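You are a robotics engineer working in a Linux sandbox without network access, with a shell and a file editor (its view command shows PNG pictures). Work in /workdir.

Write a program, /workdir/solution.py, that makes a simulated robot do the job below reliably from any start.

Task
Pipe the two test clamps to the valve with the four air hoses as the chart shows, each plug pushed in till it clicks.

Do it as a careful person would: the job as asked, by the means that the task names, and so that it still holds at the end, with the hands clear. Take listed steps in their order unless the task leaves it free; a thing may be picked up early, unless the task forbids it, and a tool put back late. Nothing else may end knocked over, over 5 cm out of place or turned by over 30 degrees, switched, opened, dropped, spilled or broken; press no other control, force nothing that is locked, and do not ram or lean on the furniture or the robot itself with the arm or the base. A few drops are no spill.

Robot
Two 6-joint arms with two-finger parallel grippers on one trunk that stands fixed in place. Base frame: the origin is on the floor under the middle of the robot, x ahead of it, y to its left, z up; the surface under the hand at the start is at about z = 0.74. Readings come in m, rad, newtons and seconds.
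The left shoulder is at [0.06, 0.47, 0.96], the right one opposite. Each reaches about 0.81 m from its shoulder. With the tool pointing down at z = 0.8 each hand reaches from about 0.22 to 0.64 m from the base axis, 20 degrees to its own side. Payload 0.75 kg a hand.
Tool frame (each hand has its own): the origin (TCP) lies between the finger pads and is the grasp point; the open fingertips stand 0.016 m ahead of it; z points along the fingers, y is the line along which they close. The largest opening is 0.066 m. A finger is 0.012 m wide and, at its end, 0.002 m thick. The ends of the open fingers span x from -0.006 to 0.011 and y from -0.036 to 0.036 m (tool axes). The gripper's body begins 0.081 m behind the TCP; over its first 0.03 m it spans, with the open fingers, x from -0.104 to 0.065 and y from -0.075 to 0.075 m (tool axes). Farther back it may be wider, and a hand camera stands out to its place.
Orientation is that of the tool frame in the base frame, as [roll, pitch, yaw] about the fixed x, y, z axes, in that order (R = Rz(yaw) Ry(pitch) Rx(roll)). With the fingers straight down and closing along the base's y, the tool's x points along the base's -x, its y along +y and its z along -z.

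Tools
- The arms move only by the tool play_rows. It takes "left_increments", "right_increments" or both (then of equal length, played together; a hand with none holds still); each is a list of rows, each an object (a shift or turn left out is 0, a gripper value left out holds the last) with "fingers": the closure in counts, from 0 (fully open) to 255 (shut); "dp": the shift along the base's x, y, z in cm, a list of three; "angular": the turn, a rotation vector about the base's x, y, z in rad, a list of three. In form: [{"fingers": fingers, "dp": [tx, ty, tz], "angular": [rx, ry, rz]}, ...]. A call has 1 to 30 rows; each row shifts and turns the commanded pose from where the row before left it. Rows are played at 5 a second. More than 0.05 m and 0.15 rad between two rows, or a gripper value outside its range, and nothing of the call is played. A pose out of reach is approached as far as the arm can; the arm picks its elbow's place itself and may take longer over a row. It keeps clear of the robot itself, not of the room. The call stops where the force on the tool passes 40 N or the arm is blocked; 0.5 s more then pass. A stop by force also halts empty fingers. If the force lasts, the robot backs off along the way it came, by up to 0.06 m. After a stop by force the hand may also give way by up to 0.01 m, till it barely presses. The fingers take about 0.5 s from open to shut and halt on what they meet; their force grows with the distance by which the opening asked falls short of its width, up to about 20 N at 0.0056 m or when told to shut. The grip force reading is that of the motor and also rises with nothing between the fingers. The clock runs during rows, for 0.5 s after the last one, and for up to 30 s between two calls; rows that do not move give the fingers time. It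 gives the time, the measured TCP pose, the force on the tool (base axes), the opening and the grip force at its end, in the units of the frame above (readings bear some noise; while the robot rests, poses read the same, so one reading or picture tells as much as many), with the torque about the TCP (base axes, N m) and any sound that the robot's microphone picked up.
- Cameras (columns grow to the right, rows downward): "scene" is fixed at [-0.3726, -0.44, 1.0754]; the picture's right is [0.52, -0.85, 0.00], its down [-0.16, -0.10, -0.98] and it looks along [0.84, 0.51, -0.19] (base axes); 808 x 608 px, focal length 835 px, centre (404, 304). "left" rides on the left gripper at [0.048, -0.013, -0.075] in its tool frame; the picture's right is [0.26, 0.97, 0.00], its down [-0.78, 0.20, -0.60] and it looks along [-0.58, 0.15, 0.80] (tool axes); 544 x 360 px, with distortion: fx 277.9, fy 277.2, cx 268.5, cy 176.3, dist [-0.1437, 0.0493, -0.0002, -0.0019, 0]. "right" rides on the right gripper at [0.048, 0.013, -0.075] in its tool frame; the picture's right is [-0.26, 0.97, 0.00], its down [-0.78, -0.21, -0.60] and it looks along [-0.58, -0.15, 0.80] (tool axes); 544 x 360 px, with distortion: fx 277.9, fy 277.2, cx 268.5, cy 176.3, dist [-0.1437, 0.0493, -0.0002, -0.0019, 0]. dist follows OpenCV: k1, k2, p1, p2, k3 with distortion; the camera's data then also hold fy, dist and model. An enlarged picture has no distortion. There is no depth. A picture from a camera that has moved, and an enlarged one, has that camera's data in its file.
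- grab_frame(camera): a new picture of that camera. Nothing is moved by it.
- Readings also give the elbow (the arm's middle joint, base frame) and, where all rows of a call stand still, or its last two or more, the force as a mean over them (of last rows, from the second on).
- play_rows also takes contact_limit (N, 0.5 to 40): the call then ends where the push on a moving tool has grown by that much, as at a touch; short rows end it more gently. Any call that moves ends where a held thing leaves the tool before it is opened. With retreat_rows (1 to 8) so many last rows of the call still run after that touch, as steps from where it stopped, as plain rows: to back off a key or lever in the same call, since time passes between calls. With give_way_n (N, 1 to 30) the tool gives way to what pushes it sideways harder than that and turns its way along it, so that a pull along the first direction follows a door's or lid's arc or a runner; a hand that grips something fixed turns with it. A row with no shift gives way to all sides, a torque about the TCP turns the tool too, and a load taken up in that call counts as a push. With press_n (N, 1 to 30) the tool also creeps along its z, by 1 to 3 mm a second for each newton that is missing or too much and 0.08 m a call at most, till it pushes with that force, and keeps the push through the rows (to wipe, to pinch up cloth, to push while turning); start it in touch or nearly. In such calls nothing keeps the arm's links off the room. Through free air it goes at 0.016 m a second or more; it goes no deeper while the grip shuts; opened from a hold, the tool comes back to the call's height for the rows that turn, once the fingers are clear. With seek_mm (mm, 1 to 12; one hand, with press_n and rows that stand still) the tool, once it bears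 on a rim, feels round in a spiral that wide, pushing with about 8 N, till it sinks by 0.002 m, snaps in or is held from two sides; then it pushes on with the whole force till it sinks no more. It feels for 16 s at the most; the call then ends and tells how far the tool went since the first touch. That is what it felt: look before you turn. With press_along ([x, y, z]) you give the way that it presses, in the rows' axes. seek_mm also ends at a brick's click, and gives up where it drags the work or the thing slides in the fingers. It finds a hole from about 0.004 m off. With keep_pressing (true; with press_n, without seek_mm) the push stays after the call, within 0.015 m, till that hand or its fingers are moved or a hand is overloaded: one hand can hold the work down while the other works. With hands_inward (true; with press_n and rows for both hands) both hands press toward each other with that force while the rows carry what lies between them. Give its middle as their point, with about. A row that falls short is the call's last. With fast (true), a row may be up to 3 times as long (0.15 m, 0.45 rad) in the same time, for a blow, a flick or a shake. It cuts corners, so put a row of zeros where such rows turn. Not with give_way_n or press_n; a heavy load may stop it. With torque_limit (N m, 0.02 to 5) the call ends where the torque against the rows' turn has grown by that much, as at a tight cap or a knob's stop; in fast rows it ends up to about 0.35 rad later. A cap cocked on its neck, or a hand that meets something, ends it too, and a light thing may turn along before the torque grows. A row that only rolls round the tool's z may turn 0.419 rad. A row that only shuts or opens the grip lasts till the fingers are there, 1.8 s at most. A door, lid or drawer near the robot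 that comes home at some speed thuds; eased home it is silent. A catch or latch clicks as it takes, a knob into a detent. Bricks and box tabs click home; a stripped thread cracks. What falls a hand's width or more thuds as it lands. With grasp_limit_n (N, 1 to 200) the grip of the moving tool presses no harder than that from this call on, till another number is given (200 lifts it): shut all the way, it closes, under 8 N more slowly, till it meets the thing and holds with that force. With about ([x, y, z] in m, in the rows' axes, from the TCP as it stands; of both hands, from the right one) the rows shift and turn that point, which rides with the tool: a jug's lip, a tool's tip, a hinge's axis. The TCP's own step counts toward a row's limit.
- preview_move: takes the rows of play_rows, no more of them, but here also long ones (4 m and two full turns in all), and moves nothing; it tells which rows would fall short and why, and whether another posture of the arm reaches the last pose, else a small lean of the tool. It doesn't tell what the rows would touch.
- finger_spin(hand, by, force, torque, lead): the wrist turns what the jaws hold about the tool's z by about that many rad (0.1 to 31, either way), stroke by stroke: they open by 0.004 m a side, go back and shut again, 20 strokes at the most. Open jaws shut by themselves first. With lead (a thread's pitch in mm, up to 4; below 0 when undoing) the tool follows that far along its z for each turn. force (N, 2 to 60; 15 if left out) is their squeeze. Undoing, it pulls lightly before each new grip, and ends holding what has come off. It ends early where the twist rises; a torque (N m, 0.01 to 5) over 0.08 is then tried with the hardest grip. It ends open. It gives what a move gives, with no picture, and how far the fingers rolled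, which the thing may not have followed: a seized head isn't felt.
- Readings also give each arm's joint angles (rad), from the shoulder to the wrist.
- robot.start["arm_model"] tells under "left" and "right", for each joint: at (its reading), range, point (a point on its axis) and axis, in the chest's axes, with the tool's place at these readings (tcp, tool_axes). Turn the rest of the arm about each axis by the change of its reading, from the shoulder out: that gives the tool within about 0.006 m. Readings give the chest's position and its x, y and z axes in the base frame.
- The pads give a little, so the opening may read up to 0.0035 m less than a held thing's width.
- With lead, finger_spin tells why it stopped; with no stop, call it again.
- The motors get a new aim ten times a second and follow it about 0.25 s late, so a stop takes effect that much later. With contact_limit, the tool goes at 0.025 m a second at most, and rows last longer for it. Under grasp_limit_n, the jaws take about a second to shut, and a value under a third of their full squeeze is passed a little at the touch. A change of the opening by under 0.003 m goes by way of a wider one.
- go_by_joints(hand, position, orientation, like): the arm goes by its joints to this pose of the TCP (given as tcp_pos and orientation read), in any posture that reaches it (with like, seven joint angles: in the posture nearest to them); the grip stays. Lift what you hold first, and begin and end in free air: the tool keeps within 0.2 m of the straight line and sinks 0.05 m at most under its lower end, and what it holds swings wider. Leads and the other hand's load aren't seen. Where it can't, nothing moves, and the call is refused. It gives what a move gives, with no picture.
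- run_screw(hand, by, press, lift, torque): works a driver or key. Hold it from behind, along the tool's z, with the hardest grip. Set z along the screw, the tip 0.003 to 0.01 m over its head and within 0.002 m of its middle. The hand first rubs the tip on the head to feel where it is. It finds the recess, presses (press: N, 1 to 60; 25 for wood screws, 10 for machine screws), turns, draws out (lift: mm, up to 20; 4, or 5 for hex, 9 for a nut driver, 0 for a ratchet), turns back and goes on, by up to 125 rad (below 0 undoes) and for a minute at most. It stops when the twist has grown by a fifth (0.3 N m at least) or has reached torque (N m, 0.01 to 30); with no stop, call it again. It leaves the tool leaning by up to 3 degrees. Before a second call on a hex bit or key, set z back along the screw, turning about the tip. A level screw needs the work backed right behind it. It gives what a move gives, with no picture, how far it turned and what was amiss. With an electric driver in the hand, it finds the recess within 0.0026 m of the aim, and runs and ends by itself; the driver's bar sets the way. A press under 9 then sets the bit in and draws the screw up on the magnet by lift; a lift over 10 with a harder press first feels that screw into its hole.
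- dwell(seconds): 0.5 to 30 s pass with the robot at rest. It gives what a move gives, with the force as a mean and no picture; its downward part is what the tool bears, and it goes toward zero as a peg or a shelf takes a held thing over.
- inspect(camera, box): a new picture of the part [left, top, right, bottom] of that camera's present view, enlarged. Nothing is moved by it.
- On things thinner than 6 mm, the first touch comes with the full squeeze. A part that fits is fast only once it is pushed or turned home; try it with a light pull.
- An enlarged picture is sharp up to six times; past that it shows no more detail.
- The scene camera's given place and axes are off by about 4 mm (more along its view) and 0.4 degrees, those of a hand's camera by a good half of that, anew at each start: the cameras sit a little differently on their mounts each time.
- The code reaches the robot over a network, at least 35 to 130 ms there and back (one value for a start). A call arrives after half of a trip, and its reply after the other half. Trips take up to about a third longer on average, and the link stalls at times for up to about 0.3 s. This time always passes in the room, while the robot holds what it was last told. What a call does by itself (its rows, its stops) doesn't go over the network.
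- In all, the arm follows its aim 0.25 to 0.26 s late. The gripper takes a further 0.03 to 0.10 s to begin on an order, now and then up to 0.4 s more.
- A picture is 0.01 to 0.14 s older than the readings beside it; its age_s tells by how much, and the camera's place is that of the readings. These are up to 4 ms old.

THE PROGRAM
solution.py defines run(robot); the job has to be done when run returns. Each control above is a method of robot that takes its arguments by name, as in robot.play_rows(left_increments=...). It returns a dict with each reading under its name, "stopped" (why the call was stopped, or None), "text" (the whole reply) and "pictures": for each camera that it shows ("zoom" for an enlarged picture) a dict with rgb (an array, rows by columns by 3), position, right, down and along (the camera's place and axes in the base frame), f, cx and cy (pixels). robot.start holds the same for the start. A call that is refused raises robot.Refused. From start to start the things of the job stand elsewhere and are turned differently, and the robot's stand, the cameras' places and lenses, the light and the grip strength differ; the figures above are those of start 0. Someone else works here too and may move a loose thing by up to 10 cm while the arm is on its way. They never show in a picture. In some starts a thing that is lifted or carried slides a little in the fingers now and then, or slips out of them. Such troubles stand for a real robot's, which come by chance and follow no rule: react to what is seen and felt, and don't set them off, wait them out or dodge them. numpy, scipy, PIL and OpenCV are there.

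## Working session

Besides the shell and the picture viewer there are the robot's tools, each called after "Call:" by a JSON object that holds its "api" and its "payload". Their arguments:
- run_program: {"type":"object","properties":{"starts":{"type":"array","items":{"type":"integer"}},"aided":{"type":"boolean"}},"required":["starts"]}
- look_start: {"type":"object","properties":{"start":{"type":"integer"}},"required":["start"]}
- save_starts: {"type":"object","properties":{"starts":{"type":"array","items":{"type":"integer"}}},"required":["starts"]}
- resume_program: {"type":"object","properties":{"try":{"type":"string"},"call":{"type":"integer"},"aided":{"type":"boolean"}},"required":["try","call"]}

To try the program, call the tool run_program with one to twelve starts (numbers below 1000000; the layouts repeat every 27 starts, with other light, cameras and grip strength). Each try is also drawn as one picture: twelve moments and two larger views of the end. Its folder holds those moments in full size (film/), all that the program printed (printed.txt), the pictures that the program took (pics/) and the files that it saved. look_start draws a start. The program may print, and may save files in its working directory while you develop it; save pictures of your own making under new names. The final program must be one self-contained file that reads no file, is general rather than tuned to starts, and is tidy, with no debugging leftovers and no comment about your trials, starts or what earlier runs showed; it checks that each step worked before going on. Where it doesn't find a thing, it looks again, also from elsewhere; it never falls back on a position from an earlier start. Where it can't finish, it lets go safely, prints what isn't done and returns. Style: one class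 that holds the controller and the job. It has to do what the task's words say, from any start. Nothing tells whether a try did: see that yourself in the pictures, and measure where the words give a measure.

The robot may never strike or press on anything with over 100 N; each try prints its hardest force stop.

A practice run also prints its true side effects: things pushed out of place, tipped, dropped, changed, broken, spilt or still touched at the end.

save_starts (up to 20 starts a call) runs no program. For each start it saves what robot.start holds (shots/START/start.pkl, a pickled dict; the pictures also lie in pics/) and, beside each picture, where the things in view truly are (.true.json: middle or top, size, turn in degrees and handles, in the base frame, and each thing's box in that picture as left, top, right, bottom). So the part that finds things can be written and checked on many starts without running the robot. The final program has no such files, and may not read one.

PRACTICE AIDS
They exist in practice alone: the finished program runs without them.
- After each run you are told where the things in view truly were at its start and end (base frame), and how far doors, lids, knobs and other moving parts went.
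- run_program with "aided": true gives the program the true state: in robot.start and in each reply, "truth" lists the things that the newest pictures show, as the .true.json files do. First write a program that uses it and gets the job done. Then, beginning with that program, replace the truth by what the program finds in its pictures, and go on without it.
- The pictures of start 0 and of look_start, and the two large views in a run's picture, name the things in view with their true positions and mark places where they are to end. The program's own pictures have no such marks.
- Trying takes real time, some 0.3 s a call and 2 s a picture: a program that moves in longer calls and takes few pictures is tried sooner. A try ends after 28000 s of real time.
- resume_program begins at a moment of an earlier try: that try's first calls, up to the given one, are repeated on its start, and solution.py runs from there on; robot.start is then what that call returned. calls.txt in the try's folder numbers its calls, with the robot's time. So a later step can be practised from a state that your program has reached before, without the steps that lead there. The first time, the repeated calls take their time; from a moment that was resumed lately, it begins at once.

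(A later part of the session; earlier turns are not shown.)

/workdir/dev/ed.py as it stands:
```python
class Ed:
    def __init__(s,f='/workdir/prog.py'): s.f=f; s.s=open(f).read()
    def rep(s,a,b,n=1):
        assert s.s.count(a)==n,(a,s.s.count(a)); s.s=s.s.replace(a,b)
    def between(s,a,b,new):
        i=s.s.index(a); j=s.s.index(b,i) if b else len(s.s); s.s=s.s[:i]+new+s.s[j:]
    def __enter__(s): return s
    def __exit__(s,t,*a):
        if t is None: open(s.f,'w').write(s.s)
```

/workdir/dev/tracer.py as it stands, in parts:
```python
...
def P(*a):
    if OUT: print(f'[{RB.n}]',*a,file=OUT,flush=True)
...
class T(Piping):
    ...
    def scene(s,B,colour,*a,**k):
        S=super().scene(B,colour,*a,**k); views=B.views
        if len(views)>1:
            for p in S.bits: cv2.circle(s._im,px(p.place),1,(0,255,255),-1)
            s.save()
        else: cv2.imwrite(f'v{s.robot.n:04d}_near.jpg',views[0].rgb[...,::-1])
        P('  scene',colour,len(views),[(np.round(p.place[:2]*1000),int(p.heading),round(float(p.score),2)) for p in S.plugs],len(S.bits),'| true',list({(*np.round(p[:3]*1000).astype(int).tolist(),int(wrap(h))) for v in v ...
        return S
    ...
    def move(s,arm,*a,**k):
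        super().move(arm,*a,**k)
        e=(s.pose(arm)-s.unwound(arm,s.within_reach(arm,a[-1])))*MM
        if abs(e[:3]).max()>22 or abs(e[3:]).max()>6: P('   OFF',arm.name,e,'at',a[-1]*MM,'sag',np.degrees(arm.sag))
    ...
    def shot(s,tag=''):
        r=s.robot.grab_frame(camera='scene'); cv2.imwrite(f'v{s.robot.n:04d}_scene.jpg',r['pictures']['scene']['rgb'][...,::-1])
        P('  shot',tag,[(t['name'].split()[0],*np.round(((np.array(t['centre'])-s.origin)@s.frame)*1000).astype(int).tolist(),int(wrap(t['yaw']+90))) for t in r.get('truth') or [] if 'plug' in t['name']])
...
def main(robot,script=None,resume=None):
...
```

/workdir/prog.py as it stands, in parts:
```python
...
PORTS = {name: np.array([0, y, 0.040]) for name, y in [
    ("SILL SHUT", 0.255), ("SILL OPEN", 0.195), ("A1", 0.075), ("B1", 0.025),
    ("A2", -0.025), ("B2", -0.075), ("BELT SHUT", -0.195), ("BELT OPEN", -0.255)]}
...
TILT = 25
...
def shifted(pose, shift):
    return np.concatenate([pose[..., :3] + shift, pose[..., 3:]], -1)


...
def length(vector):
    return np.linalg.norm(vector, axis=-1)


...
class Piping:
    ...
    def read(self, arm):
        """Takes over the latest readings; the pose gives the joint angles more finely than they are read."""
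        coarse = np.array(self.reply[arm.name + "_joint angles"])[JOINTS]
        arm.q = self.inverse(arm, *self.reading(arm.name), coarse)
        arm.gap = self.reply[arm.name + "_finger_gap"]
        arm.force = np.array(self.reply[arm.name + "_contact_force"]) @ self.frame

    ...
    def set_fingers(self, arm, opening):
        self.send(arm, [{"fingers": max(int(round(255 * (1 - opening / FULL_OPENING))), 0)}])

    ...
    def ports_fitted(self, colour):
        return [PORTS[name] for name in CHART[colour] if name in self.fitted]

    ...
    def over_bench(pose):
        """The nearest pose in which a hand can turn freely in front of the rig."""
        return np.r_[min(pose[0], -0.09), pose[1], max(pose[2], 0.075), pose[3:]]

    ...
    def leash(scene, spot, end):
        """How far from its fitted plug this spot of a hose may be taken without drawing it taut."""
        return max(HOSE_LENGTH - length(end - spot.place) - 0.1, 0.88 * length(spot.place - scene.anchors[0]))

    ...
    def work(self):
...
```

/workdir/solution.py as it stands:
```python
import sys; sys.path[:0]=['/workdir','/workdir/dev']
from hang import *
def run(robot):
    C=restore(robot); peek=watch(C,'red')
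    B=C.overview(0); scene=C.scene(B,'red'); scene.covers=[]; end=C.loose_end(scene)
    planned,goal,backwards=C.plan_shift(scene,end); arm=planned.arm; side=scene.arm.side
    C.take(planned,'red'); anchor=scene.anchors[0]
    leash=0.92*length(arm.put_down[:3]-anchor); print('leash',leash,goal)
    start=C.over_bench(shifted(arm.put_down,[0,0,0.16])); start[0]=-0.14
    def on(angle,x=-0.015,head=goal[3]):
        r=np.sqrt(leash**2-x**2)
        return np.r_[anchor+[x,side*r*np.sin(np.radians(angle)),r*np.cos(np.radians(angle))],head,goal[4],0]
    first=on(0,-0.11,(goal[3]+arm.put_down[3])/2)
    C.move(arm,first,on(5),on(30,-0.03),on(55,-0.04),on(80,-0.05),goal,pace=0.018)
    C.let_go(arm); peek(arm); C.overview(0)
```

Call:
{"api": "resume_program", "payload": {"try": "068_start540012", "call": 165, "aided": true}}

```text
start 540012: the program ran to its end; ended at 289 s after 60 calls; force stops 0; side effects: none; picture: runs/077_start540012/film.png
truly, at the start (base frame, m): blue air hose middle [0.386, -0.027, 0.745]; blue hose plug middle [0.391, 0.211, 0.747], turned 4.0 degrees; blue hose plug middle [0.359, -0.264, 0.747], turned 168.0 degrees; black air hose middle [0.39, -0.146, 0.746]; black hose plug middle [0.353, 0.084, 0.748], turned 25.0 degrees; black hose plug middle [0.359, -0.379, 0.748], turned 163.0 degrees; green air hose middle [0.397, 0.012, 0.747]; green hose plug middle [0.347, 0.24, 0.747], turned -160.0 degrees; green hose plug middle [0.381, -0.222, 0.748], turned -10.0 degrees
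truly, at the end (base frame, m): blue air hose middle [0.386, -0.027, 0.745]; blue hose plug middle [0.392, 0.211, 0.748], turned 4.0 degrees; blue hose plug middle [0.362, -0.264, 0.748], turned 170.0 degrees; black air hose middle [0.395, -0.146, 0.746]; black hose plug middle [0.355, 0.085, 0.748], turned 24.0 degrees; black hose plug middle [0.377, -0.382, 0.748], turned 166.0 degrees; green air hose middle [0.396, 0.012, 0.747]; green hose plug middle [0.346, 0.24, 0.748], turned -160.0 degrees; green hose plug middle [0.38, -0.222, 0.748], turned -10.0 degrees; red air hose middle [0.283, -0.159, 0.765]; red hose plug middle [0.254, -0.381, 0.748], turned -178.0 degrees; red hose plug middle [0.42, -0.016, 0.78], turned -88.0 degrees
[-215 -103   23   15  -20    1] [ 2.  6. -4.] [(-305, -110, -210)]
[-213 -102   59   15  -20    1] [ 0. -1. -5.] [(-305, -110, -175), (-300, -110, -175)]
leash 0.16706143326532538 [ -0.1  -0.2   0.   90.  -20.    0. ]
[-144  -77  164   50  -21   -1] [ -5. -13.  -4.] [(-270, -130, -50)]
[ -72 -118  190   90  -24    0] [-0.  1. -6.] [(-185, -270, 20), (-170, -280, 20)]
[ -63 -154  184   91  -20    0] [ 8. 12. -4.] [(-150, -340, 20)]
[ -75 -207  140   91  -19    0] [ 7.  9. -4.] [(-165, -420, 10)]
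[ -86 -233   79   91  -19    0] [1. 3. 1.] [(-175, -475, 10)]
[-140 -214   25   90  -20   -1] [2. 2. 2.] [(-180, -475, 10), (-185, -475, 10)]
[-139 -168  144   90  -20   -1] [-0.  0. -3.] [(-180, -440, 10)]
```

```bash
cd /workdir; d=$(ls -d runs/07*_start540012 | tail -1); echo $d; cat > dev/wv.py <<'E'
import cv2,glob,sys,numpy as np
fs=sorted(glob.glob(sys.argv[1]+'/w*.jpg'))[int(sys.argv[2])::2][-8:]
ims=[cv2.imread(f) for f in fs]; ims=[cv2.resize(i[200:,100:] if i.shape[0]>400 else i,(408,270)) for i in ims]; ims+=[0*ims[0]]*(8-len(ims))
cv2.imwrite('/workdir/tmp/p1.png',np.vstack([np.hstack(ims[:4]),np.hstack(ims[4:])]))
E
python3 dev/wv.py $d 0
```

```text
runs/077_start540012
```

View /workdir/tmp/p1.png

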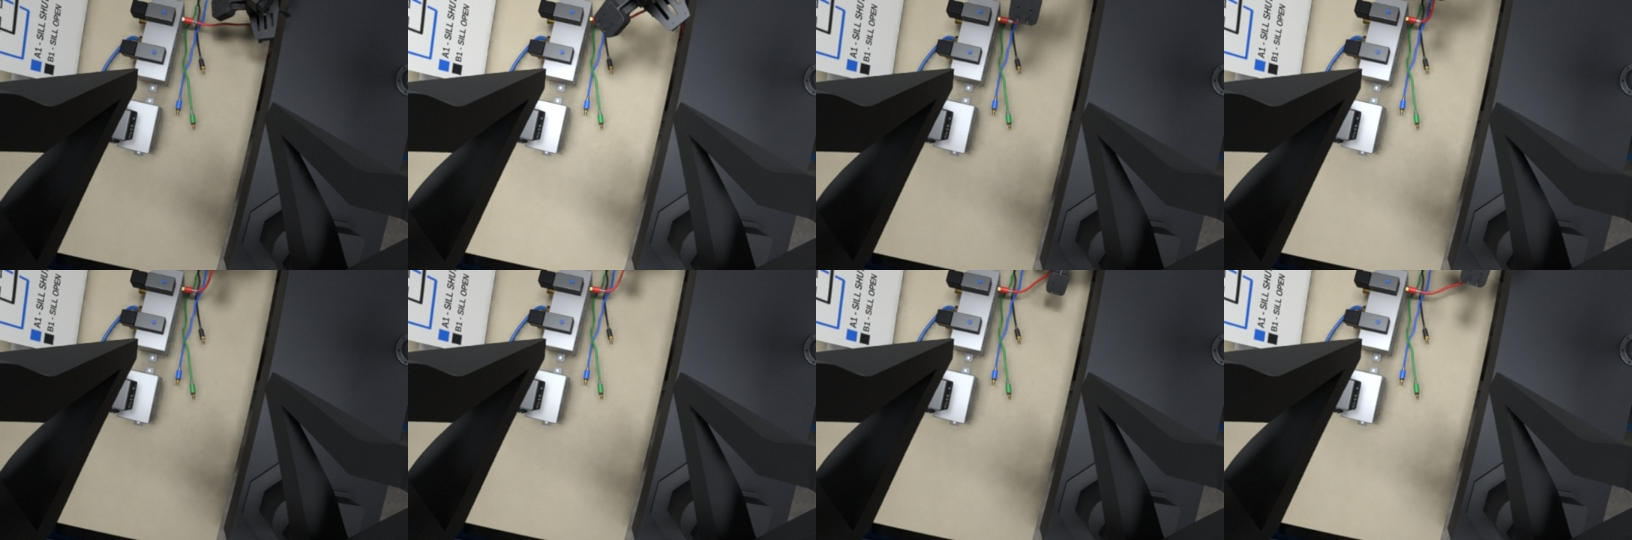

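```bash
cd /workdir/dev && python3 - <<'E'
from ed import Ed
with Ed() as e:
    e.rep('''SET_ASIDE =''','''SET_ASIDE =''')
    e.rep('''# The picture rows that are enlarged.
''','''# The directions from a fitted plug in which its hose is led when it is hauled up over the bench's edge.
HAULING = np.array([[-0.66, 0, 0.75], [-0.09, 0.09, 0.99], [-0.18, 0.49, 0.85], [-0.24, 0.79, 0.56],
                    [-0.3, 0.94, 0.17]])
# The picture rows that are enlarged.
''')
    e.rep('''    def shift(self, scene, end):
''','''    def carrying(self, scene, end, grip, goal):
        """The way through the air from the hold to the goal."""
        lift = [0, 0, min(0.04 + 0.55 * length(end - grip.spot.place), 0.16)]
        path = np.array([self.over_bench(shifted(pose, lift)) for pose in (grip.arm.put_down, goal)])
        if end[0] < self.edge:
            path[1, 0] = -0.09
        for anchor in scene.anchors:
            ways = path[:, :3] - anchor
            room = np.sqrt(np.maximum(self.leash(scene, grip.spot, end) ** 2 - ways[:, 2] ** 2, 0.06 ** 2))
            path[:, :2] = anchor[:2] + ways[:, :2] * np.minimum(room / length(ways[:, :2]), 1)[:, None]
        return path

    @staticmethod
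    def hauling(scene, start, goal):
        """The way for a hose that hangs from its fitted plug over the edge: up over that plug, down along the rig."""
        anchor = scene.anchors[0]
        path = np.array([(start + goal) / 2] + [goal] * (len(HAULING) - 1))
        path[:, :3] = anchor + min(0.92 * length(start[:3] - anchor), 0.2) * HAULING * scene.arm.mirror[:3]
        return path

    def shift(self, scene, end):
''')
    e.between('''        lift = [0, 0, min(0.04 + 0.55 * length(end - planned.spot.place), 0.16)]
''','''        self.move(arm, *path, pace=0.018)
''','''        if scene.anchors and end[0] < self.edge:
            path = self.hauling(scene, arm.put_down, goal)
        else:
            path = self.carrying(scene, end, planned, goal)
''')
E
cd /workdir; sed -n '/def carrying/,/def lay_out/p' prog.py; python3 - <<'E'
import glob,re
o={}
for f in glob.glob('runs/06*/out.txt'):
    m=re.search(r'\] rig \[ *([\d.]+) +(-?[\d.]+).*edge (-[\d.]+)',open(f).read())
    if m: o[int(f.split('start')[1].split('/')[0])%27]=(round(float(m.group(1))),round(float(m.group(2))),round(float(m.group(3)),2))
print(sorted(o.items()))
E
cat > src/sab.py <<'E'
import sys; sys.path[:0]=['/workdir','/workdir/dev']
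import tracer
from tracer import *
def script(C):
    insert=T.insert; done=set()
    def dropping(s,arm,colour,name):
        if s.ports_fitted(colour) and colour not in done:
            done.add(colour)
            s.move(arm,np.r_[-0.1,PORTS[name][1],0.075,0,TILT,0])
            if colour in ('blue','red'): s.move(arm,np.r_[-0.17,PORTS[name][1]-0.03*arm.side,0.08,60*arm.side,TILT,0])
            s.set_fingers(arm,0.05); s.robot.dwell(seconds=2); arm.put_down=None; P('  SABOTAGE',colour); s.shot('dropped'); s._setbacks=getattr(s,'_setbacks',0)-1
            raise RuntimeError('sabotage')
        return insert(s,arm,colour,name)
    T.insert=dropping
    C.work()
def run(robot): tracer.main(robot,script)
E
cp src/sab.py solution.py; cat dev/sm.py
```

```text
    def carrying(self, scene, end, grip, goal):
        """The way through the air from the hold to the goal."""
        lift = [0, 0, min(0.04 + 0.55 * length(end - grip.spot.place), 0.16)]
        path = np.array([self.over_bench(shifted(pose, lift)) for pose in (grip.arm.put_down, goal)])
        if end[0] < self.edge:
            path[1, 0] = -0.09
        for anchor in scene.anchors:
            ways = path[:, :3] - anchor
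            room = np.sqrt(np.maximum(self.leash(scene, grip.spot, end) ** 2 - ways[:, 2] ** 2, 0.06 ** 2))
            path[:, :2] = anchor[:2] + ways[:, :2] * np.minimum(room / length(ways[:, :2]), 1)[:, None]
        return path

    @staticmethod
    def hauling(scene, start, goal):
        """The way for a hose that hangs from its fitted plug over the edge: up over that plug, down along the rig."""
        anchor = scene.anchors[0]
        path = np.array([(start + goal) / 2] + [goal] * (len(HAULING) - 1))
        path[:, :3] = anchor + min(0.92 * length(start[:3] - anchor), 0.2) * HAULING * scene.arm.mirror[:3]
        return path

    def shift(self, scene, end):
        """Carries the end of a hose to a free place within its arm's reach.

        A hose curls as it slides, so it is laid out anew if its tail has swung to the bench's edge.
        """
        planned, goal, backwards = self.plan_shift(scene, end)
        arm = planned.arm
        self.pin(scene, arm, planned.pose, goal)
        self.take(planned, scene.colour)
        if scene.anchors and end[0] < self.edge:
            path = self.hauling(scene, arm.put_down, goal)
        else:
            path = self.carrying(scene, end, planned, goal)
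        self.move(arm, *path, pace=0.018)
        self.move(arm, goal, pace=0.018)
        self.unpin(arm)
        for _ in range(LAYINGS):
            if scene.anchors or not self.hangs_over(arm, scene.colour):
                break
            self.lay_out(arm, 0 if arm is scene.arm else -0.1 * arm.side, backwards)
            self.move(arm, shifted(self.pose(arm), [-0.01, 0, -0.025]))
        self.let_go(arm)

    def lay_out(self, arm, y, backwards=False):
[(0, (484, 11, -0.25)), (1, (535, 64, -0.26)), (2, (524, 11, -0.25)), (3, (536, 5, -0.25)), (4, (482, 14, -0.25)), (5, (443, -40, -0.25)), (6, (532, 56, -0.25)), (7, (532, 55, -0.25)), (8, (482, 8, -0.25)), (9, (531, 68, -0.25)), (10, (485, 7, -0.25)), (11, (530, -37, -0.25)), (12, (430, 58, -0.26)), (13, (435, 2, -0.25)), (14, (476, 10, -0.25)), (15, (432, 60, -0.25)), (16, (481, 13, -0.25)), (17, (536, 13, -0.25)), (18, (484, 57, -0.25)), (20, (527, 13, -0.25)), (22, (434, 58, -0.25)), (23, (483, 14, -0.25)), (24, (525, 67, -0.25)), (25, (427, -37, -0.25)), (26, (490, -42, -0.25))]
import sys,glob,re
# one-line story per run
for run in sorted(glob.glob('/workdir/runs/'+sys.argv[1]+'*'),key=lambda r:int(r.split('start')[-1])):
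    o=[]; last=''
    for l in open(run+'/out.txt'):
        m=re.match(r'\[(\d+)\]',l); n=m.group(1) if m else ''
        m=re.search(r"ATTEMPT (\w+) \[(.*)\]",l)
        if m: a=m.group(2).replace("'",'').split(', '); o.append(f"{n}:"+('~'+a[0] if m.group(1)=='shift' else a[-1].replace(' ','')))
        m=re.match(r"\[\d+\]       \[ *(\S+).*F \[ *(\S+)",l)
        if m: last=m.groups()
        if 'HEARD' in l: o.append('(%d,%d)'%tuple(round(float(x)) for x in last) if 'snap' in l and 0 else '' if 'snap' in l else '<'+l.split('heard:')[-1].strip()+'>')
        if 'pushed' in l: o.append(('' if 'True' in l else 'FAIL')+'(%d,%d)'%tuple(round(float(x)) for x in last))
        if 'RECOVER' in l: o.append('!'+l.split('Error')[-1].strip()[6:70])
        if 'HANGS' in l: o.append('HANGS')
        if 'PINNED' in l or 'NOPIN' in l: o.append(l.split()[1])
        if 'BEHIND' in l: o.append('BEHIND')
        if 'close NONE' in l: o.append('?')
        if 'END' in l: o.append(l.split(']')[-1].strip())
        if 'Error' in l and 'RECOVER' not in l: o.append(l.strip()[:100])
    print(run.split('/')[-1],' '.join(x for x in o if x))
```

Call:
{"api": "run_program", "payload": {"starts": [248,255,256,258,265,268,243,251,253,246,252,254], "aided": true}}

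```text
start 248: the program ran to its end; ended at 1177 s after 929 calls; force stops 0; side effects: none; picture: runs/078_start248/film.png
truly, at the start (base frame, m): blue air hose middle [0.345, 0.034, 0.746]; blue hose plug middle [0.261, 0.256, 0.747], turned 31.0 degrees; blue hose plug middle [0.389, -0.199, 0.747], turned -179.0 degrees; black air hose middle [0.307, 0.026, 0.746]; black hose plug middle [0.371, 0.253, 0.747], turned -4.0 degrees; green air hose middle [0.302, -0.056, 0.745]; green hose plug middle [0.23, 0.17, 0.747], turned 26.0 degrees; green hose plug middle [0.364, -0.287, 0.747], turned -169.0 degrees; red air hose middle [0.276, -0.033, 0.743]; red hose plug middle [0.328, 0.199, 0.747], turned -13.0 degrees; red hose plug middle [0.243, -0.269, 0.747], turned 171.0 degrees
truly, at the end (base frame, m): blue air hose middle [0.303, 0.102, 0.771]; blue hose plug middle [0.42, 0.035, 0.779], turned -89.0 degrees; blue hose plug middle [0.42, 0.215, 0.779], turned -97.0 degrees; black air hose middle [0.3, 0.072, 0.766]; black hose plug middle [0.421, -0.015, 0.78], turned 91.0 degrees; black hose plug middle [0.421, 0.155, 0.78], turned 90.0 degrees; green air hose middle [0.307, -0.18, 0.759]; green hose plug middle [0.421, -0.295, 0.78], turned -90.0 degrees; green hose plug middle [0.421, -0.065, 0.78], turned -90.0 degrees; red air hose middle [0.299, -0.161, 0.768]; red hose plug middle [0.421, -0.235, 0.78], turned -90.0 degrees; red hose plug middle [0.42, -0.115, 0.779], turned -90.0 degrees
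Setback: sabotage.
Setback: no hold on the blue hose where it was seen.
Setback: sabotage.
Setback: the left fingers do not hold what they should.
Setback: sabotage.
Setback: sabotage.
All eight plugs have clicked in.
fitted 8

start 255: the program ran to its end; ended at 1306 s after 1021 calls; force stops 1, the hardest at 49 N; side effects: none; picture: runs/078_start255/film.png
truly, at the start (base frame, m): blue air hose middle [0.386, -0.027, 0.745]; blue hose plug middle [0.391, 0.211, 0.747], turned 4.0 degrees; blue hose plug middle [0.359, -0.263, 0.747], turned 168.0 degrees; black air hose middle [0.39, -0.146, 0.746]; black hose plug middle [0.353, 0.084, 0.748], turned 25.0 degrees; black hose plug middle [0.359, -0.379, 0.748], turned 163.0 degrees; green air hose middle [0.397, 0.012, 0.747]; green hose plug middle [0.347, 0.24, 0.747], turned -160.0 degrees; green hose plug middle [0.381, -0.222, 0.748], turned -10.0 degrees; red air hose middle [0.23, 0.048, 0.743]; red hose plug middle [0.246, 0.286, 0.747], turned -2.0 degrees; red hose plug middle [0.225, -0.19, 0.747], turned 177.0 degrees
truly, at the end (base frame, m): blue air hose middle [0.302, 0.208, 0.778]; blue hose plug middle [0.42, 0.135, 0.779], turned -89.0 degrees; blue hose plug middle [0.421, 0.315, 0.78], turned -91.0 degrees; black air hose middle [0.3, 0.162, 0.766]; black hose plug middle [0.421, 0.085, 0.78], turned -90.0 degrees; black hose plug middle [0.421, 0.255, 0.78], turned -90.0 degrees; green air hose middle [0.306, -0.078, 0.77]; green hose plug middle [0.421, -0.195, 0.78], turned 87.0 degrees; green hose plug middle [0.421, 0.035, 0.78], turned 90.0 degrees; red air hose middle [0.296, -0.064, 0.762]; red hose plug middle [0.421, -0.135, 0.78], turned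 -90.0 degrees; red hose plug middle [0.419, -0.015, 0.779], turned -91.0 degrees
Setback: the right arm was stopped: stopped in row 10 (right hand): the force on the tool passed its limit at 49 N (the readings are from after the stop); the commanded pose is now the measured one.
Setback: sabotage.
Setback: sabotage.
Setback: sabotage.
Setback: sabotage.
Setback: the left fingers do not hold what they should.
Setback: the left fingers do not hold what they should.
All eight plugs have clicked in.
fitted 8

start 256: the program ran to its end; ended at 973 s after 802 calls; force stops 0; side effects: none; picture: runs/078_start256/film.png
truly, at the start (base frame, m): blue air hose middle [0.399, 0.115, 0.743]; blue hose plug middle [0.43, 0.349, 0.747], turned -9.0 degrees; blue hose plug middle [0.416, -0.12, 0.747], turned -169.0 degrees; black air hose middle [0.338, 0.044, 0.743]; black hose plug middle [0.336, 0.282, 0.747], turned 2.0 degrees; black hose plug middle [0.351, -0.194, 0.747], turned -178.0 degrees; green air hose middle [0.275, 0.132, 0.743]; green hose plug middle [0.271, 0.37, 0.747], turned 2.0 degrees; green hose plug middle [0.29, -0.105, 0.747], turned -178.0 degrees; red air hose middle [0.264, -0.046, 0.743]; red hose plug middle [0.225, 0.189, 0.747], turned 11.0 degrees; red hose plug middle [0.312, -0.279, 0.747], turned -170.0 degrees
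truly, at the end (base frame, m): blue air hose middle [0.299, 0.165, 0.773]; blue hose plug middle [0.42, 0.085, 0.78], turned -90.0 degrees; blue hose plug middle [0.421, 0.265, 0.78], turned -89.0 degrees; black air hose middle [0.3, 0.119, 0.759]; black hose plug middle [0.421, 0.035, 0.78], turned -90.0 degrees; black hose plug middle [0.421, 0.205, 0.779], turned -90.0 degrees; green air hose middle [0.304, -0.125, 0.776]; green hose plug middle [0.421, -0.245, 0.78], turned -90.0 degrees; green hose plug middle [0.421, -0.015, 0.78], turned -90.0 degrees; red air hose middle [0.298, -0.115, 0.766]; red hose plug middle [0.421, -0.185, 0.78], turned -89.0 degrees; red hose plug middle [0.42, -0.065, 0.779], turned -90.0 degrees
Setback: sabotage.
Setback: sabotage.
Setback: sabotage.
Setback: sabotage.
All eight plugs have clicked in.
fitted 8

start 258: the program ran to its end; ended at 1099 s after 894 calls; force stops 0; side effects: none; picture: runs/078_start258/film.png
truly, at the start (base frame, m): blue air hose middle [0.363, 0.104, 0.743]; blue hose plug middle [0.365, 0.34, 0.747], turned -6.0 degrees; blue hose plug middle [0.383, -0.133, 0.747], turned 179.0 degrees; black air hose middle [0.341, -0.007, 0.747]; black hose plug middle [0.417, 0.219, 0.747], turned 159.0 degrees; black hose plug middle [0.262, -0.232, 0.749], turned -17.0 degrees; green air hose middle [0.325, 0.211, 0.747]; green hose plug middle [0.309, 0.448, 0.747], turned 3.0 degrees; green hose plug middle [0.364, -0.023, 0.748], turned -174.0 degrees; red air hose middle [0.26, -0.007, 0.746]; red hose plug middle [0.357, -0.221, 0.748], turned -148.0 degrees
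truly, at the end (base frame, m): blue air hose middle [0.303, 0.21, 0.772]; blue hose plug middle [0.421, 0.135, 0.779], turned -89.0 degrees; blue hose plug middle [0.42, 0.315, 0.78], turned -90.0 degrees; black air hose middle [0.299, 0.17, 0.761]; black hose plug middle [0.421, 0.085, 0.78], turned -88.0 degrees; black hose plug middle [0.421, 0.255, 0.78], turned -93.0 degrees; green air hose middle [0.306, -0.079, 0.766]; green hose plug middle [0.421, -0.195, 0.78], turned -90.0 degrees; green hose plug middle [0.421, 0.035, 0.78], turned -89.0 degrees; red air hose middle [0.298, -0.068, 0.76]; red hose plug middle [0.421, -0.135, 0.78], turned -88.0 degrees; red hose plug middle [0.42, -0.014, 0.78], turned -91.0 degrees
Setback: sabotage.
Setback: no hold on the red hose where it was seen.
Setback: sabotage.
Setback: sabotage.
Setback: sabotage.
All eight plugs have clicked in.
fitted 8

start 265: the program ran to its end; ended at 996 s after 744 calls; force stops 0; side effects: rig green a on the floor; rig green b on the floor; picture: runs/078_start265/film.png
truly, at the start (base frame, m): blue air hose middle [0.385, 0.158, 0.743]; blue hose plug middle [0.415, 0.394, 0.747], turned -6.0 degrees; blue hose plug middle [0.365, -0.079, 0.747], turned 174.0 degrees; black air hose middle [0.301, -0.026, 0.743]; black hose plug middle [0.305, 0.212, 0.747], turned 1.0 degrees; black hose plug middle [0.309, -0.264, 0.747], turned -180.0 degrees; green air hose middle [0.231, 0.088, 0.743]; green hose plug middle [0.227, 0.325, 0.747], turned -2.0 degrees; green hose plug middle [0.253, -0.149, 0.747], turned 179.0 degrees; red air hose middle [0.208, -0.065, 0.745]; red hose plug middle [0.261, 0.163, 0.748], turned -21.0 degrees; red hose plug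 middle [0.231, -0.296, 0.747], turned -164.0 degrees
truly, at the end (base frame, m): blue air hose middle [0.302, 0.209, 0.783]; blue hose plug middle [0.42, 0.135, 0.779], turned -86.0 degrees; blue hose plug middle [0.421, 0.315, 0.78], turned -80.0 degrees; black air hose middle [0.299, 0.167, 0.765]; black hose plug middle [0.421, 0.085, 0.78], turned -90.0 degrees; black hose plug middle [0.421, 0.255, 0.779], turned -93.0 degrees; red air hose middle [0.297, -0.069, 0.763]; red hose plug middle [0.421, -0.014, 0.78], turned -91.0 degrees; red hose plug middle [0.421, -0.135, 0.779], turned -89.0 degrees
Setback: sabotage.
Setback: sabotage.
Setback: the blue plug does not click into A1.
Setback: sabotage.
Setback: no loose hose is in sight.
Setback: no loose hose is in sight.
Setback: no loose hose is in sight.
Setback: no loose hose is in sight.
Traceback (most recent call last):
  File "/workdir/dev/tracer.py", line 151, in main
    script(C) if script else C.work()
    ~~~~~~^^^
  File "solution.py", line 15, in script
    C.work()
    ~~~~~~^^
  File "/workdir/prog.py", line 1310, in work
    self.pipe()
    ~~~~~~~~~^^
  File "/workdir/prog.py", line 1304, in pipe
    self.recover()
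    ~~~~~~~~~~~~^^
  File "/workdir/dev/tracer.py", line 126, in recover
    if s._setbacks>=CAP: raise SystemError('cap')
                         ^^^^^^^^^^^^^^^^^^^^^^^^
SystemError: cap

start 268: the program ran to its end; ended at 1216 s after 976 calls; force stops 1, the hardest at 40 N; side effects: none; picture: runs/078_start268/film.png
truly, at the start (base frame, m): blue air hose middle [0.33, 0.041, 0.752]; blue hose plug middle [0.246, 0.26, 0.747], turned -153.0 degrees; blue hose plug middle [0.361, -0.193, 0.748], turned 3.0 degrees; black air hose middle [0.299, -0.137, 0.743]; black hose plug middle [0.327, 0.1, 0.747], turned -5.0 degrees; black hose plug middle [0.283, -0.374, 0.747], turned 175.0 degrees; green air hose middle [0.378, 0.076, 0.743]; green hose plug middle [0.347, 0.312, 0.747], turned 8.0 degrees; green hose plug middle [0.421, -0.159, 0.747], turned -172.0 degrees; red air hose middle [0.205, -0.014, 0.743]; red hose plug middle [0.206, 0.224, 0.747], turned 1.0 degrees; red hose plug middle [0.214, -0.252, 0.747], turned -179.0 degrees
truly, at the end (base frame, m): blue air hose middle [0.3, 0.12, 0.773]; blue hose plug middle [0.421, 0.036, 0.78], turned 89.0 degrees; blue hose plug middle [0.421, 0.215, 0.78], turned 91.0 degrees; black air hose middle [0.3, 0.071, 0.76]; black hose plug middle [0.421, -0.015, 0.78], turned -90.0 degrees; black hose plug middle [0.421, 0.155, 0.78], turned -90.0 degrees; green air hose middle [0.305, -0.175, 0.765]; green hose plug middle [0.421, -0.295, 0.78], turned -90.0 degrees; green hose plug middle [0.421, -0.065, 0.78], turned -90.0 degrees; red air hose middle [0.297, -0.163, 0.769]; red hose plug middle [0.42, -0.115, 0.779], turned -91.0 degrees; red hose plug middle [0.421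, -0.235, 0.78], turned -90.0 degrees
Setback: the right arm was stopped: stopped in row 1 (right hand): the force on the tool passed its limit at 40 N (the readings are from after the stop); the commanded pose is now the measured one.
Setback: sabotage.
Setback: no hold on the green hose where it was seen.
Setback: no hold on the green hose where it was seen.
Setback: sabotage.
Setback: sabotage.
Setback: sabotage.
All eight plugs have clicked in.
fitted 8

start 243: the program ran to its end; ended at 1134 s after 913 calls; force stops 1, the hardest at 43 N; side effects: none; picture: runs/078_start243/film.png
truly, at the start (base frame, m): blue air hose middle [0.446, 0.097, 0.746]; blue hose plug middle [0.424, 0.334, 0.747], turned 7.0 degrees; blue hose plug middle [0.475, -0.14, 0.747], turned -176.0 degrees; black air hose middle [0.389, -0.012, 0.743]; black hose plug middle [0.372, 0.224, 0.747], turned -2.0 degrees; black hose plug middle [0.449, -0.241, 0.747], turned -166.0 degrees; green air hose middle [0.428, 0.107, 0.745]; green hose plug middle [0.441, 0.345, 0.747], turned 5.0 degrees; green hose plug middle [0.393, -0.129, 0.748], turned 166.0 degrees; red air hose middle [0.3, -0.13, 0.743]; red hose plug middle [0.281, 0.108, 0.747], turned 6.0 degrees; red hose plug middle [0.329, -0.366, 0.747], turned -174.0 degrees
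truly, at the end (base frame, m): blue air hose middle [0.355, 0.191, 0.767]; blue hose plug middle [0.47, 0.085, 0.779], turned -90.0 degrees; blue hose plug middle [0.469, 0.265, 0.779], turned -93.0 degrees; black air hose middle [0.349, 0.123, 0.768]; black hose plug middle [0.471, 0.035, 0.78], turned -90.0 degrees; black hose plug middle [0.471, 0.205, 0.78], turned -90.0 degrees; green air hose middle [0.354, -0.127, 0.776]; green hose plug middle [0.471, -0.245, 0.78], turned -95.0 degrees; green hose plug middle [0.471, -0.015, 0.78], turned -91.0 degrees; red air hose middle [0.348, -0.111, 0.766]; red hose plug middle [0.471, -0.185, 0.78], turned -88.0 degrees; red hose plug middle [0.47, -0.065, 0.78], turned -91.0 degrees
Setback: sabotage.
Setback: sabotage.
Setback: sabotage.
Setback: the left arm was stopped: stopped in row 12 (left hand): the force on the tool passed its limit at 43 N (the readings are from after the stop); the commanded pose is now the measured one.
Setback: sabotage.
All eight plugs have clicked in.
fitted 8

start 251: the program ran to its end; ended at 953 s after 751 calls; force stops 0; side effects: none; picture: runs/078_start251/film.png
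truly, at the start (base frame, m): blue air hose middle [0.408, 0.084, 0.743]; blue hose plug middle [0.4, 0.32, 0.747], turned 0.0 degrees; blue hose plug middle [0.455, -0.148, 0.747], turned -167.0 degrees; black air hose middle [0.398, -0.149, 0.743]; black hose plug middle [0.372, 0.086, 0.747], turned 4.0 degrees; black hose plug middle [0.447, -0.382, 0.747], turned -172.0 degrees; green air hose middle [0.354, -0.058, 0.743]; green hose plug middle [0.345, 0.179, 0.747], turned 4.0 degrees; green hose plug middle [0.374, -0.296, 0.747], turned -177.0 degrees; red air hose middle [0.292, -0.113, 0.743]; red hose plug middle [0.265, 0.124, 0.747], turned 8.0 degrees; red hose plug middle [0.329, -0.348, 0.747], turned -172.0 degrees
truly, at the end (base frame, m): blue air hose middle [0.35, 0.168, 0.768]; blue hose plug middle [0.471, 0.085, 0.78], turned -90.0 degrees; blue hose plug middle [0.471, 0.265, 0.78], turned -91.0 degrees; black air hose middle [0.35, 0.12, 0.759]; black hose plug middle [0.471, 0.035, 0.78], turned -89.0 degrees; black hose plug middle [0.471, 0.205, 0.78], turned -91.0 degrees; green air hose middle [0.356, -0.129, 0.767]; green hose plug middle [0.471, -0.245, 0.78], turned -89.0 degrees; green hose plug middle [0.471, -0.015, 0.78], turned -89.0 degrees; red air hose middle [0.347, -0.118, 0.761]; red hose plug middle [0.471, -0.185, 0.78], turned -90.0 degrees; red hose plug middle [0.47, -0.065, 0.779], turned -91.0 degrees
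Setback: sabotage.
Setback: sabotage.
Setback: sabotage.
Setback: sabotage.
All eight plugs have clicked in.
fitted 8

start 253: the program ran to its end; ended at 1259 s after 951 calls; force stops 0; side effects: none; picture: runs/078_start253/film.png
truly, at the start (base frame, m): blue air hose middle [0.419, 0.118, 0.745]; blue hose plug middle [0.454, 0.354, 0.747], turned -6.0 degrees; blue hose plug middle [0.361, -0.111, 0.748], turned 154.0 degrees; black air hose middle [0.411, -0.016, 0.743]; black hose plug middle [0.386, 0.22, 0.747], turned 5.0 degrees; black hose plug middle [0.452, -0.25, 0.747], turned -174.0 degrees; green air hose middle [0.356, 0.137, 0.745]; green hose plug middle [0.412, 0.369, 0.747], turned -14.0 degrees; green hose plug middle [0.306, -0.096, 0.748], turned 164.0 degrees; red air hose middle [0.32, -0.062, 0.743]; red hose plug middle [0.283, 0.174, 0.747], turned 10.0 degrees; red hose plug middle [0.367, -0.295, 0.747], turned -170.0 degrees
truly, at the end (base frame, m): blue air hose middle [0.353, 0.172, 0.768]; blue hose plug middle [0.471, 0.085, 0.779], turned 92.0 degrees; blue hose plug middle [0.471, 0.265, 0.78], turned 86.0 degrees; black air hose middle [0.348, 0.12, 0.77]; black hose plug middle [0.471, 0.035, 0.78], turned -89.0 degrees; black hose plug middle [0.471, 0.205, 0.78], turned -91.0 degrees; green air hose middle [0.354, -0.131, 0.773]; green hose plug middle [0.471, -0.245, 0.78], turned 89.0 degrees; green hose plug middle [0.471, -0.015, 0.78], turned 88.0 degrees; red air hose middle [0.347, -0.118, 0.761]; red hose plug middle [0.471, -0.185, 0.78], turned -90.0 degrees; red hose plug middle [0.471, -0.065, 0.78], turned -90.0 degrees
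Setback: sabotage.
Setback: sabotage.
Setback: sabotage.
Setback: sabotage.
Setback: the left fingers do not hold what they should.
Setback: the left fingers do not hold what they should.
All eight plugs have clicked in.
fitted 8

start 246: the program ran to its end; ended at 1134 s after 870 calls; force stops 0; side effects: none; picture: runs/078_start246/film.png
truly, at the start (base frame, m): blue air hose middle [0.451, 0.098, 0.743]; blue hose plug middle [0.453, 0.336, 0.747], turned 1.0 degrees; blue hose plug middle [0.46, -0.14, 0.747], turned -179.0 degrees; black air hose middle [0.434, -0.096, 0.743]; black hose plug middle [0.421, 0.142, 0.747], turned 4.0 degrees; black hose plug middle [0.458, -0.333, 0.747], turned -176.0 degrees; green air hose middle [0.492, 0.038, 0.743]; green hose plug middle [0.504, 0.276, 0.747], turned -2.0 degrees; green hose plug middle [0.491, -0.2, 0.747], turned 178.0 degrees; red air hose middle [0.317, -0.069, 0.743]; red hose plug middle [0.311, 0.169, 0.747], turned 3.0 degrees; red hose plug middle [0.334, -0.307, 0.747], turned -177.0 degrees
truly, at the end (base frame, m): blue air hose middle [0.399, 0.164, 0.775]; blue hose plug middle [0.52, 0.085, 0.779], turned -90.0 degrees; blue hose plug middle [0.521, 0.265, 0.78], turned -87.0 degrees; black air hose middle [0.4, 0.12, 0.759]; black hose plug middle [0.521, 0.035, 0.779], turned -90.0 degrees; black hose plug middle [0.521, 0.205, 0.78], turned -90.0 degrees; green air hose middle [0.404, -0.127, 0.769]; green hose plug middle [0.521, -0.245, 0.78], turned -91.0 degrees; green hose plug middle [0.52, -0.015, 0.78], turned -89.0 degrees; red air hose middle [0.398, -0.115, 0.761]; red hose plug middle [0.521, -0.185, 0.78], turned -88.0 degrees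; red hose plug middle [0.52, -0.065, 0.779], turned -91.0 degrees
Setback: sabotage.
Setback: sabotage.
Setback: sabotage.
Setback: sabotage.
Setback: the left fingers do not hold what they should.
Setback: the left fingers do not hold what they should.
All eight plugs have clicked in.
fitted 8

start 252: the program ran to its end; ended at 1346 s after 1045 calls; force stops 1, the hardest at 40 N; side effects: none; picture: runs/078_start252/film.png
truly, at the start (base frame, m): blue air hose middle [0.48, 0.019, 0.746]; blue hose plug middle [0.486, 0.257, 0.747], turned 1.0 degrees; blue hose plug middle [0.483, -0.219, 0.747], turned 178.0 degrees; black air hose middle [0.37, 0.085, 0.743]; black hose plug middle [0.335, 0.32, 0.747], turned 10.0 degrees; black hose plug middle [0.417, -0.149, 0.747], turned -170.0 degrees; green air hose middle [0.458, 0.093, 0.743]; green hose plug middle [0.431, 0.329, 0.747], turned 5.0 degrees; green hose plug middle [0.516, -0.137, 0.747], turned -164.0 degrees; red air hose middle [0.348, 0.012, 0.743]; red hose plug middle [0.329, 0.249, 0.747], turned 6.0 degrees; red hose plug middle [0.377, -0.225, 0.747], turned -174.0 degrees
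truly, at the end (base frame, m): blue air hose middle [0.4, 0.222, 0.762]; blue hose plug middle [0.52, 0.135, 0.78], turned -89.0 degrees; blue hose plug middle [0.521, 0.315, 0.78], turned -91.0 degrees; black air hose middle [0.399, 0.17, 0.768]; black hose plug middle [0.521, 0.085, 0.779], turned 90.0 degrees; black hose plug middle [0.521, 0.255, 0.78], turned 89.0 degrees; green air hose middle [0.405, -0.077, 0.771]; green hose plug middle [0.521, -0.195, 0.78], turned 89.0 degrees; green hose plug middle [0.521, 0.035, 0.78], turned -89.0 degrees; red air hose middle [0.397, -0.071, 0.761]; red hose plug middle [0.521, -0.135, 0.78], turned -89.0 degrees; red hose plug middle [0.52, -0.015, 0.779], turned -90.0 degrees
Setback: sabotage.
Setback: sabotage.
Setback: sabotage.
Setback: the right arm was stopped: stopped in row 18 (right hand): the force on the tool passed its limit at 40 N (the readings are from after the stop); the commanded pose is now the measured one.
Setback: sabotage.
All eight plugs have clicked in.
fitted 8

start 254: the program ran to its end; ended at 1042 s after 849 calls; force stops 0; side effects: none; picture: runs/078_start254/film.png
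truly, at the start (base frame, m): blue air hose middle [0.46, -0.012, 0.743]; blue hose plug middle [0.477, 0.226, 0.747], turned -3.0 degrees; blue hose plug middle [0.454, -0.25, 0.747], turned 177.0 degrees; black air hose middle [0.503, -0.11, 0.743]; black hose plug middle [0.5, 0.128, 0.747], turned 2.0 degrees; black hose plug middle [0.517, -0.348, 0.747], turned -178.0 degrees; green air hose middle [0.356, -0.011, 0.743]; green hose plug middle [0.325, 0.225, 0.747], turned 9.0 degrees; green hose plug middle [0.398, -0.245, 0.747], turned -171.0 degrees; red air hose middle [0.317, -0.178, 0.743]; red hose plug middle [0.283, 0.057, 0.747], turned 18.0 degrees; red hose plug middle [0.329, -0.416, 0.747], turned -180.0 degrees
truly, at the end (base frame, m): blue air hose middle [0.399, 0.118, 0.773]; blue hose plug middle [0.52, 0.035, 0.779], turned -89.0 degrees; blue hose plug middle [0.521, 0.215, 0.78], turned -90.0 degrees; black air hose middle [0.399, 0.066, 0.763]; black hose plug middle [0.521, -0.015, 0.78], turned -90.0 degrees; black hose plug middle [0.521, 0.155, 0.78], turned -89.0 degrees; green air hose middle [0.407, -0.179, 0.759]; green hose plug middle [0.521, -0.295, 0.779], turned -91.0 degrees; green hose plug middle [0.521, -0.065, 0.78], turned -90.0 degrees; red air hose middle [0.397, -0.167, 0.766]; red hose plug middle [0.521, -0.235, 0.78], turned -90.0 degrees; red hose plug middle [0.521, -0.115, 0.78], turned -90.0 degrees
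Setback: sabotage.
Setback: sabotage.
Setback: sabotage.
Setback: sabotage.
All eight plugs have clicked in.
fitted 8
```

```bash
cd /workdir && cp src/prog_065.py solution.py; python3 dev/sm.py 078 | sed 's/!age.)/!/g'
```

```text
078_start243 38:B2 (14,7) 104:BELTSHUT !tage') 137:~red 169:BELTSHUT (16,-1) 222:~blue 258:A1 (15,1) 325:SILLSHUT !tage') 358:~blue 391:SILLSHUT (17,-4) 446:~green 481:~green 519:A2 (16,-4) 591:BELTOPEN !tage') 619:~green 650:BELTOPEN (14,-2) 702:B1 !left arm was stopped: stopped in row 12 (left hand): the force o 731:B1 (16,-4) 796:SILLOPEN !tage') 828:~black 856:SILLOPEN (18,-3) END fitted 8 t 1134.3 real 1957
078_start246 38:B2 (14,-3) 106:BELTSHUT !tage') 139:~red 168:BELTSHUT (15,-2) 221:~green 259:A2 (14,-2) 331:BELTOPEN !tage') 363:BELTOPEN (16,-2) 420:B1 (13,3) 491:SILLOPEN !tage') 524:SILLOPEN (14,-1) 581:A1 (12,0) 649:SILLSHUT !tage') 682:~blue 712:~blue !left fingers do not hold what they should') 740:~blue !left fingers do not hold what they should') 769:~blue 800:SILLSHUT FAIL(1,-3) (13,-2) END fitted 8 t 1132.9 real 1980
078_start248 38:~blue 75:A1 (12,5) 141:SILLSHUT !tage') 173:~blue 205:~blue 236:~blue ? ? ? !old on the blue hose where it was seen') 255:~blue 286:SILLSHUT (15,2) 340:B1 (14,5) 407:SILLOPEN !tage') 439:~black !left fingers do not hold what they should') 465:~black 491:SILLOPEN (14,-3) 543:~green 578:A2 (14,-3) 646:BELTOPEN !tage') 677:BELTOPEN (16,-2) 728:B2 FAIL(2,-2) (13,-4) 815:BELTSHUT !tage') 847:~red 878:BELTSHUT (14,-3) END fitted 8 t 1176.2 real 2177
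078_start251 38:B2 (14,3) 106:BELTSHUT !tage') 139:~red 171:BELTSHUT (16,-3) 223:B1 (14,-2) 289:SILLOPEN !tage') 321:SILLOPEN (17,-2) 374:A1 (12,-2) 443:SILLSHUT !tage') 476:~blue 508:SILLSHUT (14,0) 561:A2 (15,1) 628:BELTOPEN !tage') 659:~green ? ? 694:BELTOPEN (15,-3) END fitted 8 t 953.2 real 1607
078_start252 38:~red 74:~black 109:B2 (12,6) 178:BELTSHUT !tage') 211:~red 241:BELTSHUT (14,0) 302:A1 (14,4) 372:SILLSHUT !tage') 405:~blue 435:SILLSHUT (16,-2) 490:~green 528:A2 (12,-4) 595:BELTOPEN !tage') 627:~green !right arm was stopped: stopped in row 18 (right hand): the force 659:~green <pop> 690:A2 HANGS HANGS HANGS HANGS (18,2) 802:BELTOPEN (16,-1) 857:B1 (15,-2) 929:SILLOPEN !tage') 961:~black 990:SILLOPEN (14,-1) END fitted 8 t 1346.4 real 2339
078_start253 38:~green 74:B2 (15,2) 140:BELTSHUT !tage') 174:~red 204:BELTSHUT (15,-2) 256:A2 (14,-2) 325:BELTOPEN !tage') 357:BELTOPEN (13,-2) 410:~blue 446:A1 (15,-1) 514:SILLSHUT !tage') 547:~blue 578:SILLSHUT (13,-7) 628:~black 664:B1 (14,-1) 731:SILLOPEN !tage') 763:~black !left fingers do not hold what they should') 790:~black 817:SILLOPEN !left fingers do not hold what they should') 845:~black 878:SILLOPEN FAIL(4,-1) (10,5) END fitted 8 t 1258.5 real 2084
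078_start254 38:A2 (13,5) 109:BELTOPEN !tage') 141:~green 167:BELTOPEN (16,-4) 221:B2 (14,-2) 287:BELTSHUT !tage') 320:~red 351:BELTSHUT (13,3) 403:~black 440:B1 (16,-4) 509:SILLOPEN !tage') 541:~black 573:SILLOPEN (15,0) 626:A1 (15,8) 696:SILLSHUT !tage') 729:~blue 760:~blue 792:SILLSHUT (16,2) END fitted 8 t 1041.8 real 1796
078_start255 38:B2 (13,0) 103:~red !right arm was stopped: stopped in row 10 (right hand): the force 135:BELTSHUT <thud> !tage') 168:~red 201:BELTSHUT (14,-1) 253:~black PINNED 314:~green PINNED 370:B1 PINNED (14,6) 457:SILLOPEN !tage') 489:~black 520:SILLOPEN (15,-4) 571:~green 607:A2 (13,-8) 674:BELTOPEN <thud> !tage') 705:BELTOPEN (14,-5) 757:A1 (15,-3) 822:SILLSHUT !tage') 854:~blue 885:~blue !left fingers do not hold what they should') 912:~blue !left fingers do not hold what they should') 940:~blue 969:SILLSHUT (15,-2) END fitted 8 t 1306.4 real 2362
078_start256 38:B2 (13,1) 105:BELTSHUT !tage') 138:~red 169:BELTSHUT (14,-1) 222:~blue 257:A2 (12,1) 324:BELTOPEN !tage') 356:~green 386:BELTOPEN (15,-2) 437:B1 (13,-2) 502:SILLOPEN !tage') 533:~black 562:SILLOPEN (13,-5) 613:A1 (13,-1) 680:SILLSHUT !tage') 712:~blue 745:SILLSHUT (15,3) END fitted 8 t 972.7 real 1755
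078_start258 38:~red 74:B2 (16,-2) 141:BELTSHUT !tage') 174:~red ? ? ? !old on the red hose where it was seen') 193:~red 223:BELTSHUT (15,-4) 275:~green 310:A2 (17,-3) 378:BELTOPEN !tage') 411:BELTOPEN (17,-4) 465:B1 ? (14,-4) 535:SILLOPEN !tage') 568:~black 599:SILLOPEN (14,0) 651:A1 (15,-5) 717:SILLSHUT !tage') 751:~blue 782:~blue 811:~blue 839:SILLSHUT (14,1) END fitted 8 t 1099.3 real 1925
078_start265 38:B2 (12,1) 108:BELTSHUT !tage') 140:~red <thud, thud, thud> 173:BELTSHUT (12,2) 225:B1 (13,-2) 294:SILLOPEN !tage') 326:~black 358:SILLOPEN (14,-2) 411:A1 FAIL(15,-2) BEHIND !blue plug does not click into A1') 489:A1 HANGS HANGS (15,-2) 583:SILLSHUT !tage') 612:~blue 642:~blue 672:SILLSHUT (15,0) !oose hose is in sight') !oose hose is in sight') !oose hose is in sight') !oose hose is in sight') if s._setbacks>=CAP: raise SystemError('cap') SystemError: cap
078_start268 38:~red HANGS 87:~black 122:~green !right arm was stopped: stopped in row 1 (right hand): the force  147:B1 (14,0) 216:SILLOPEN !tage') 244:SILLOPEN (18,0) 302:~green ? ? ? !old on the green hose where it was seen') 323:~green ? ? ? !old on the green hose where it was seen') 342:~green 376:A2 (14,-1) 443:BELTOPEN !tage') 474:~green 505:~green 536:BELTOPEN (15,-4) 587:B2 ? FAIL(-1,-2) (13,1) 676:BELTSHUT !tage') 708:~red 740:BELTSHUT ? (14,-4) 793:A1 (15,-1) 858:SILLSHUT !tage') 891:~blue 921:SILLSHUT (16,-2) END fitted 8 t 1215.7 real 2090
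```

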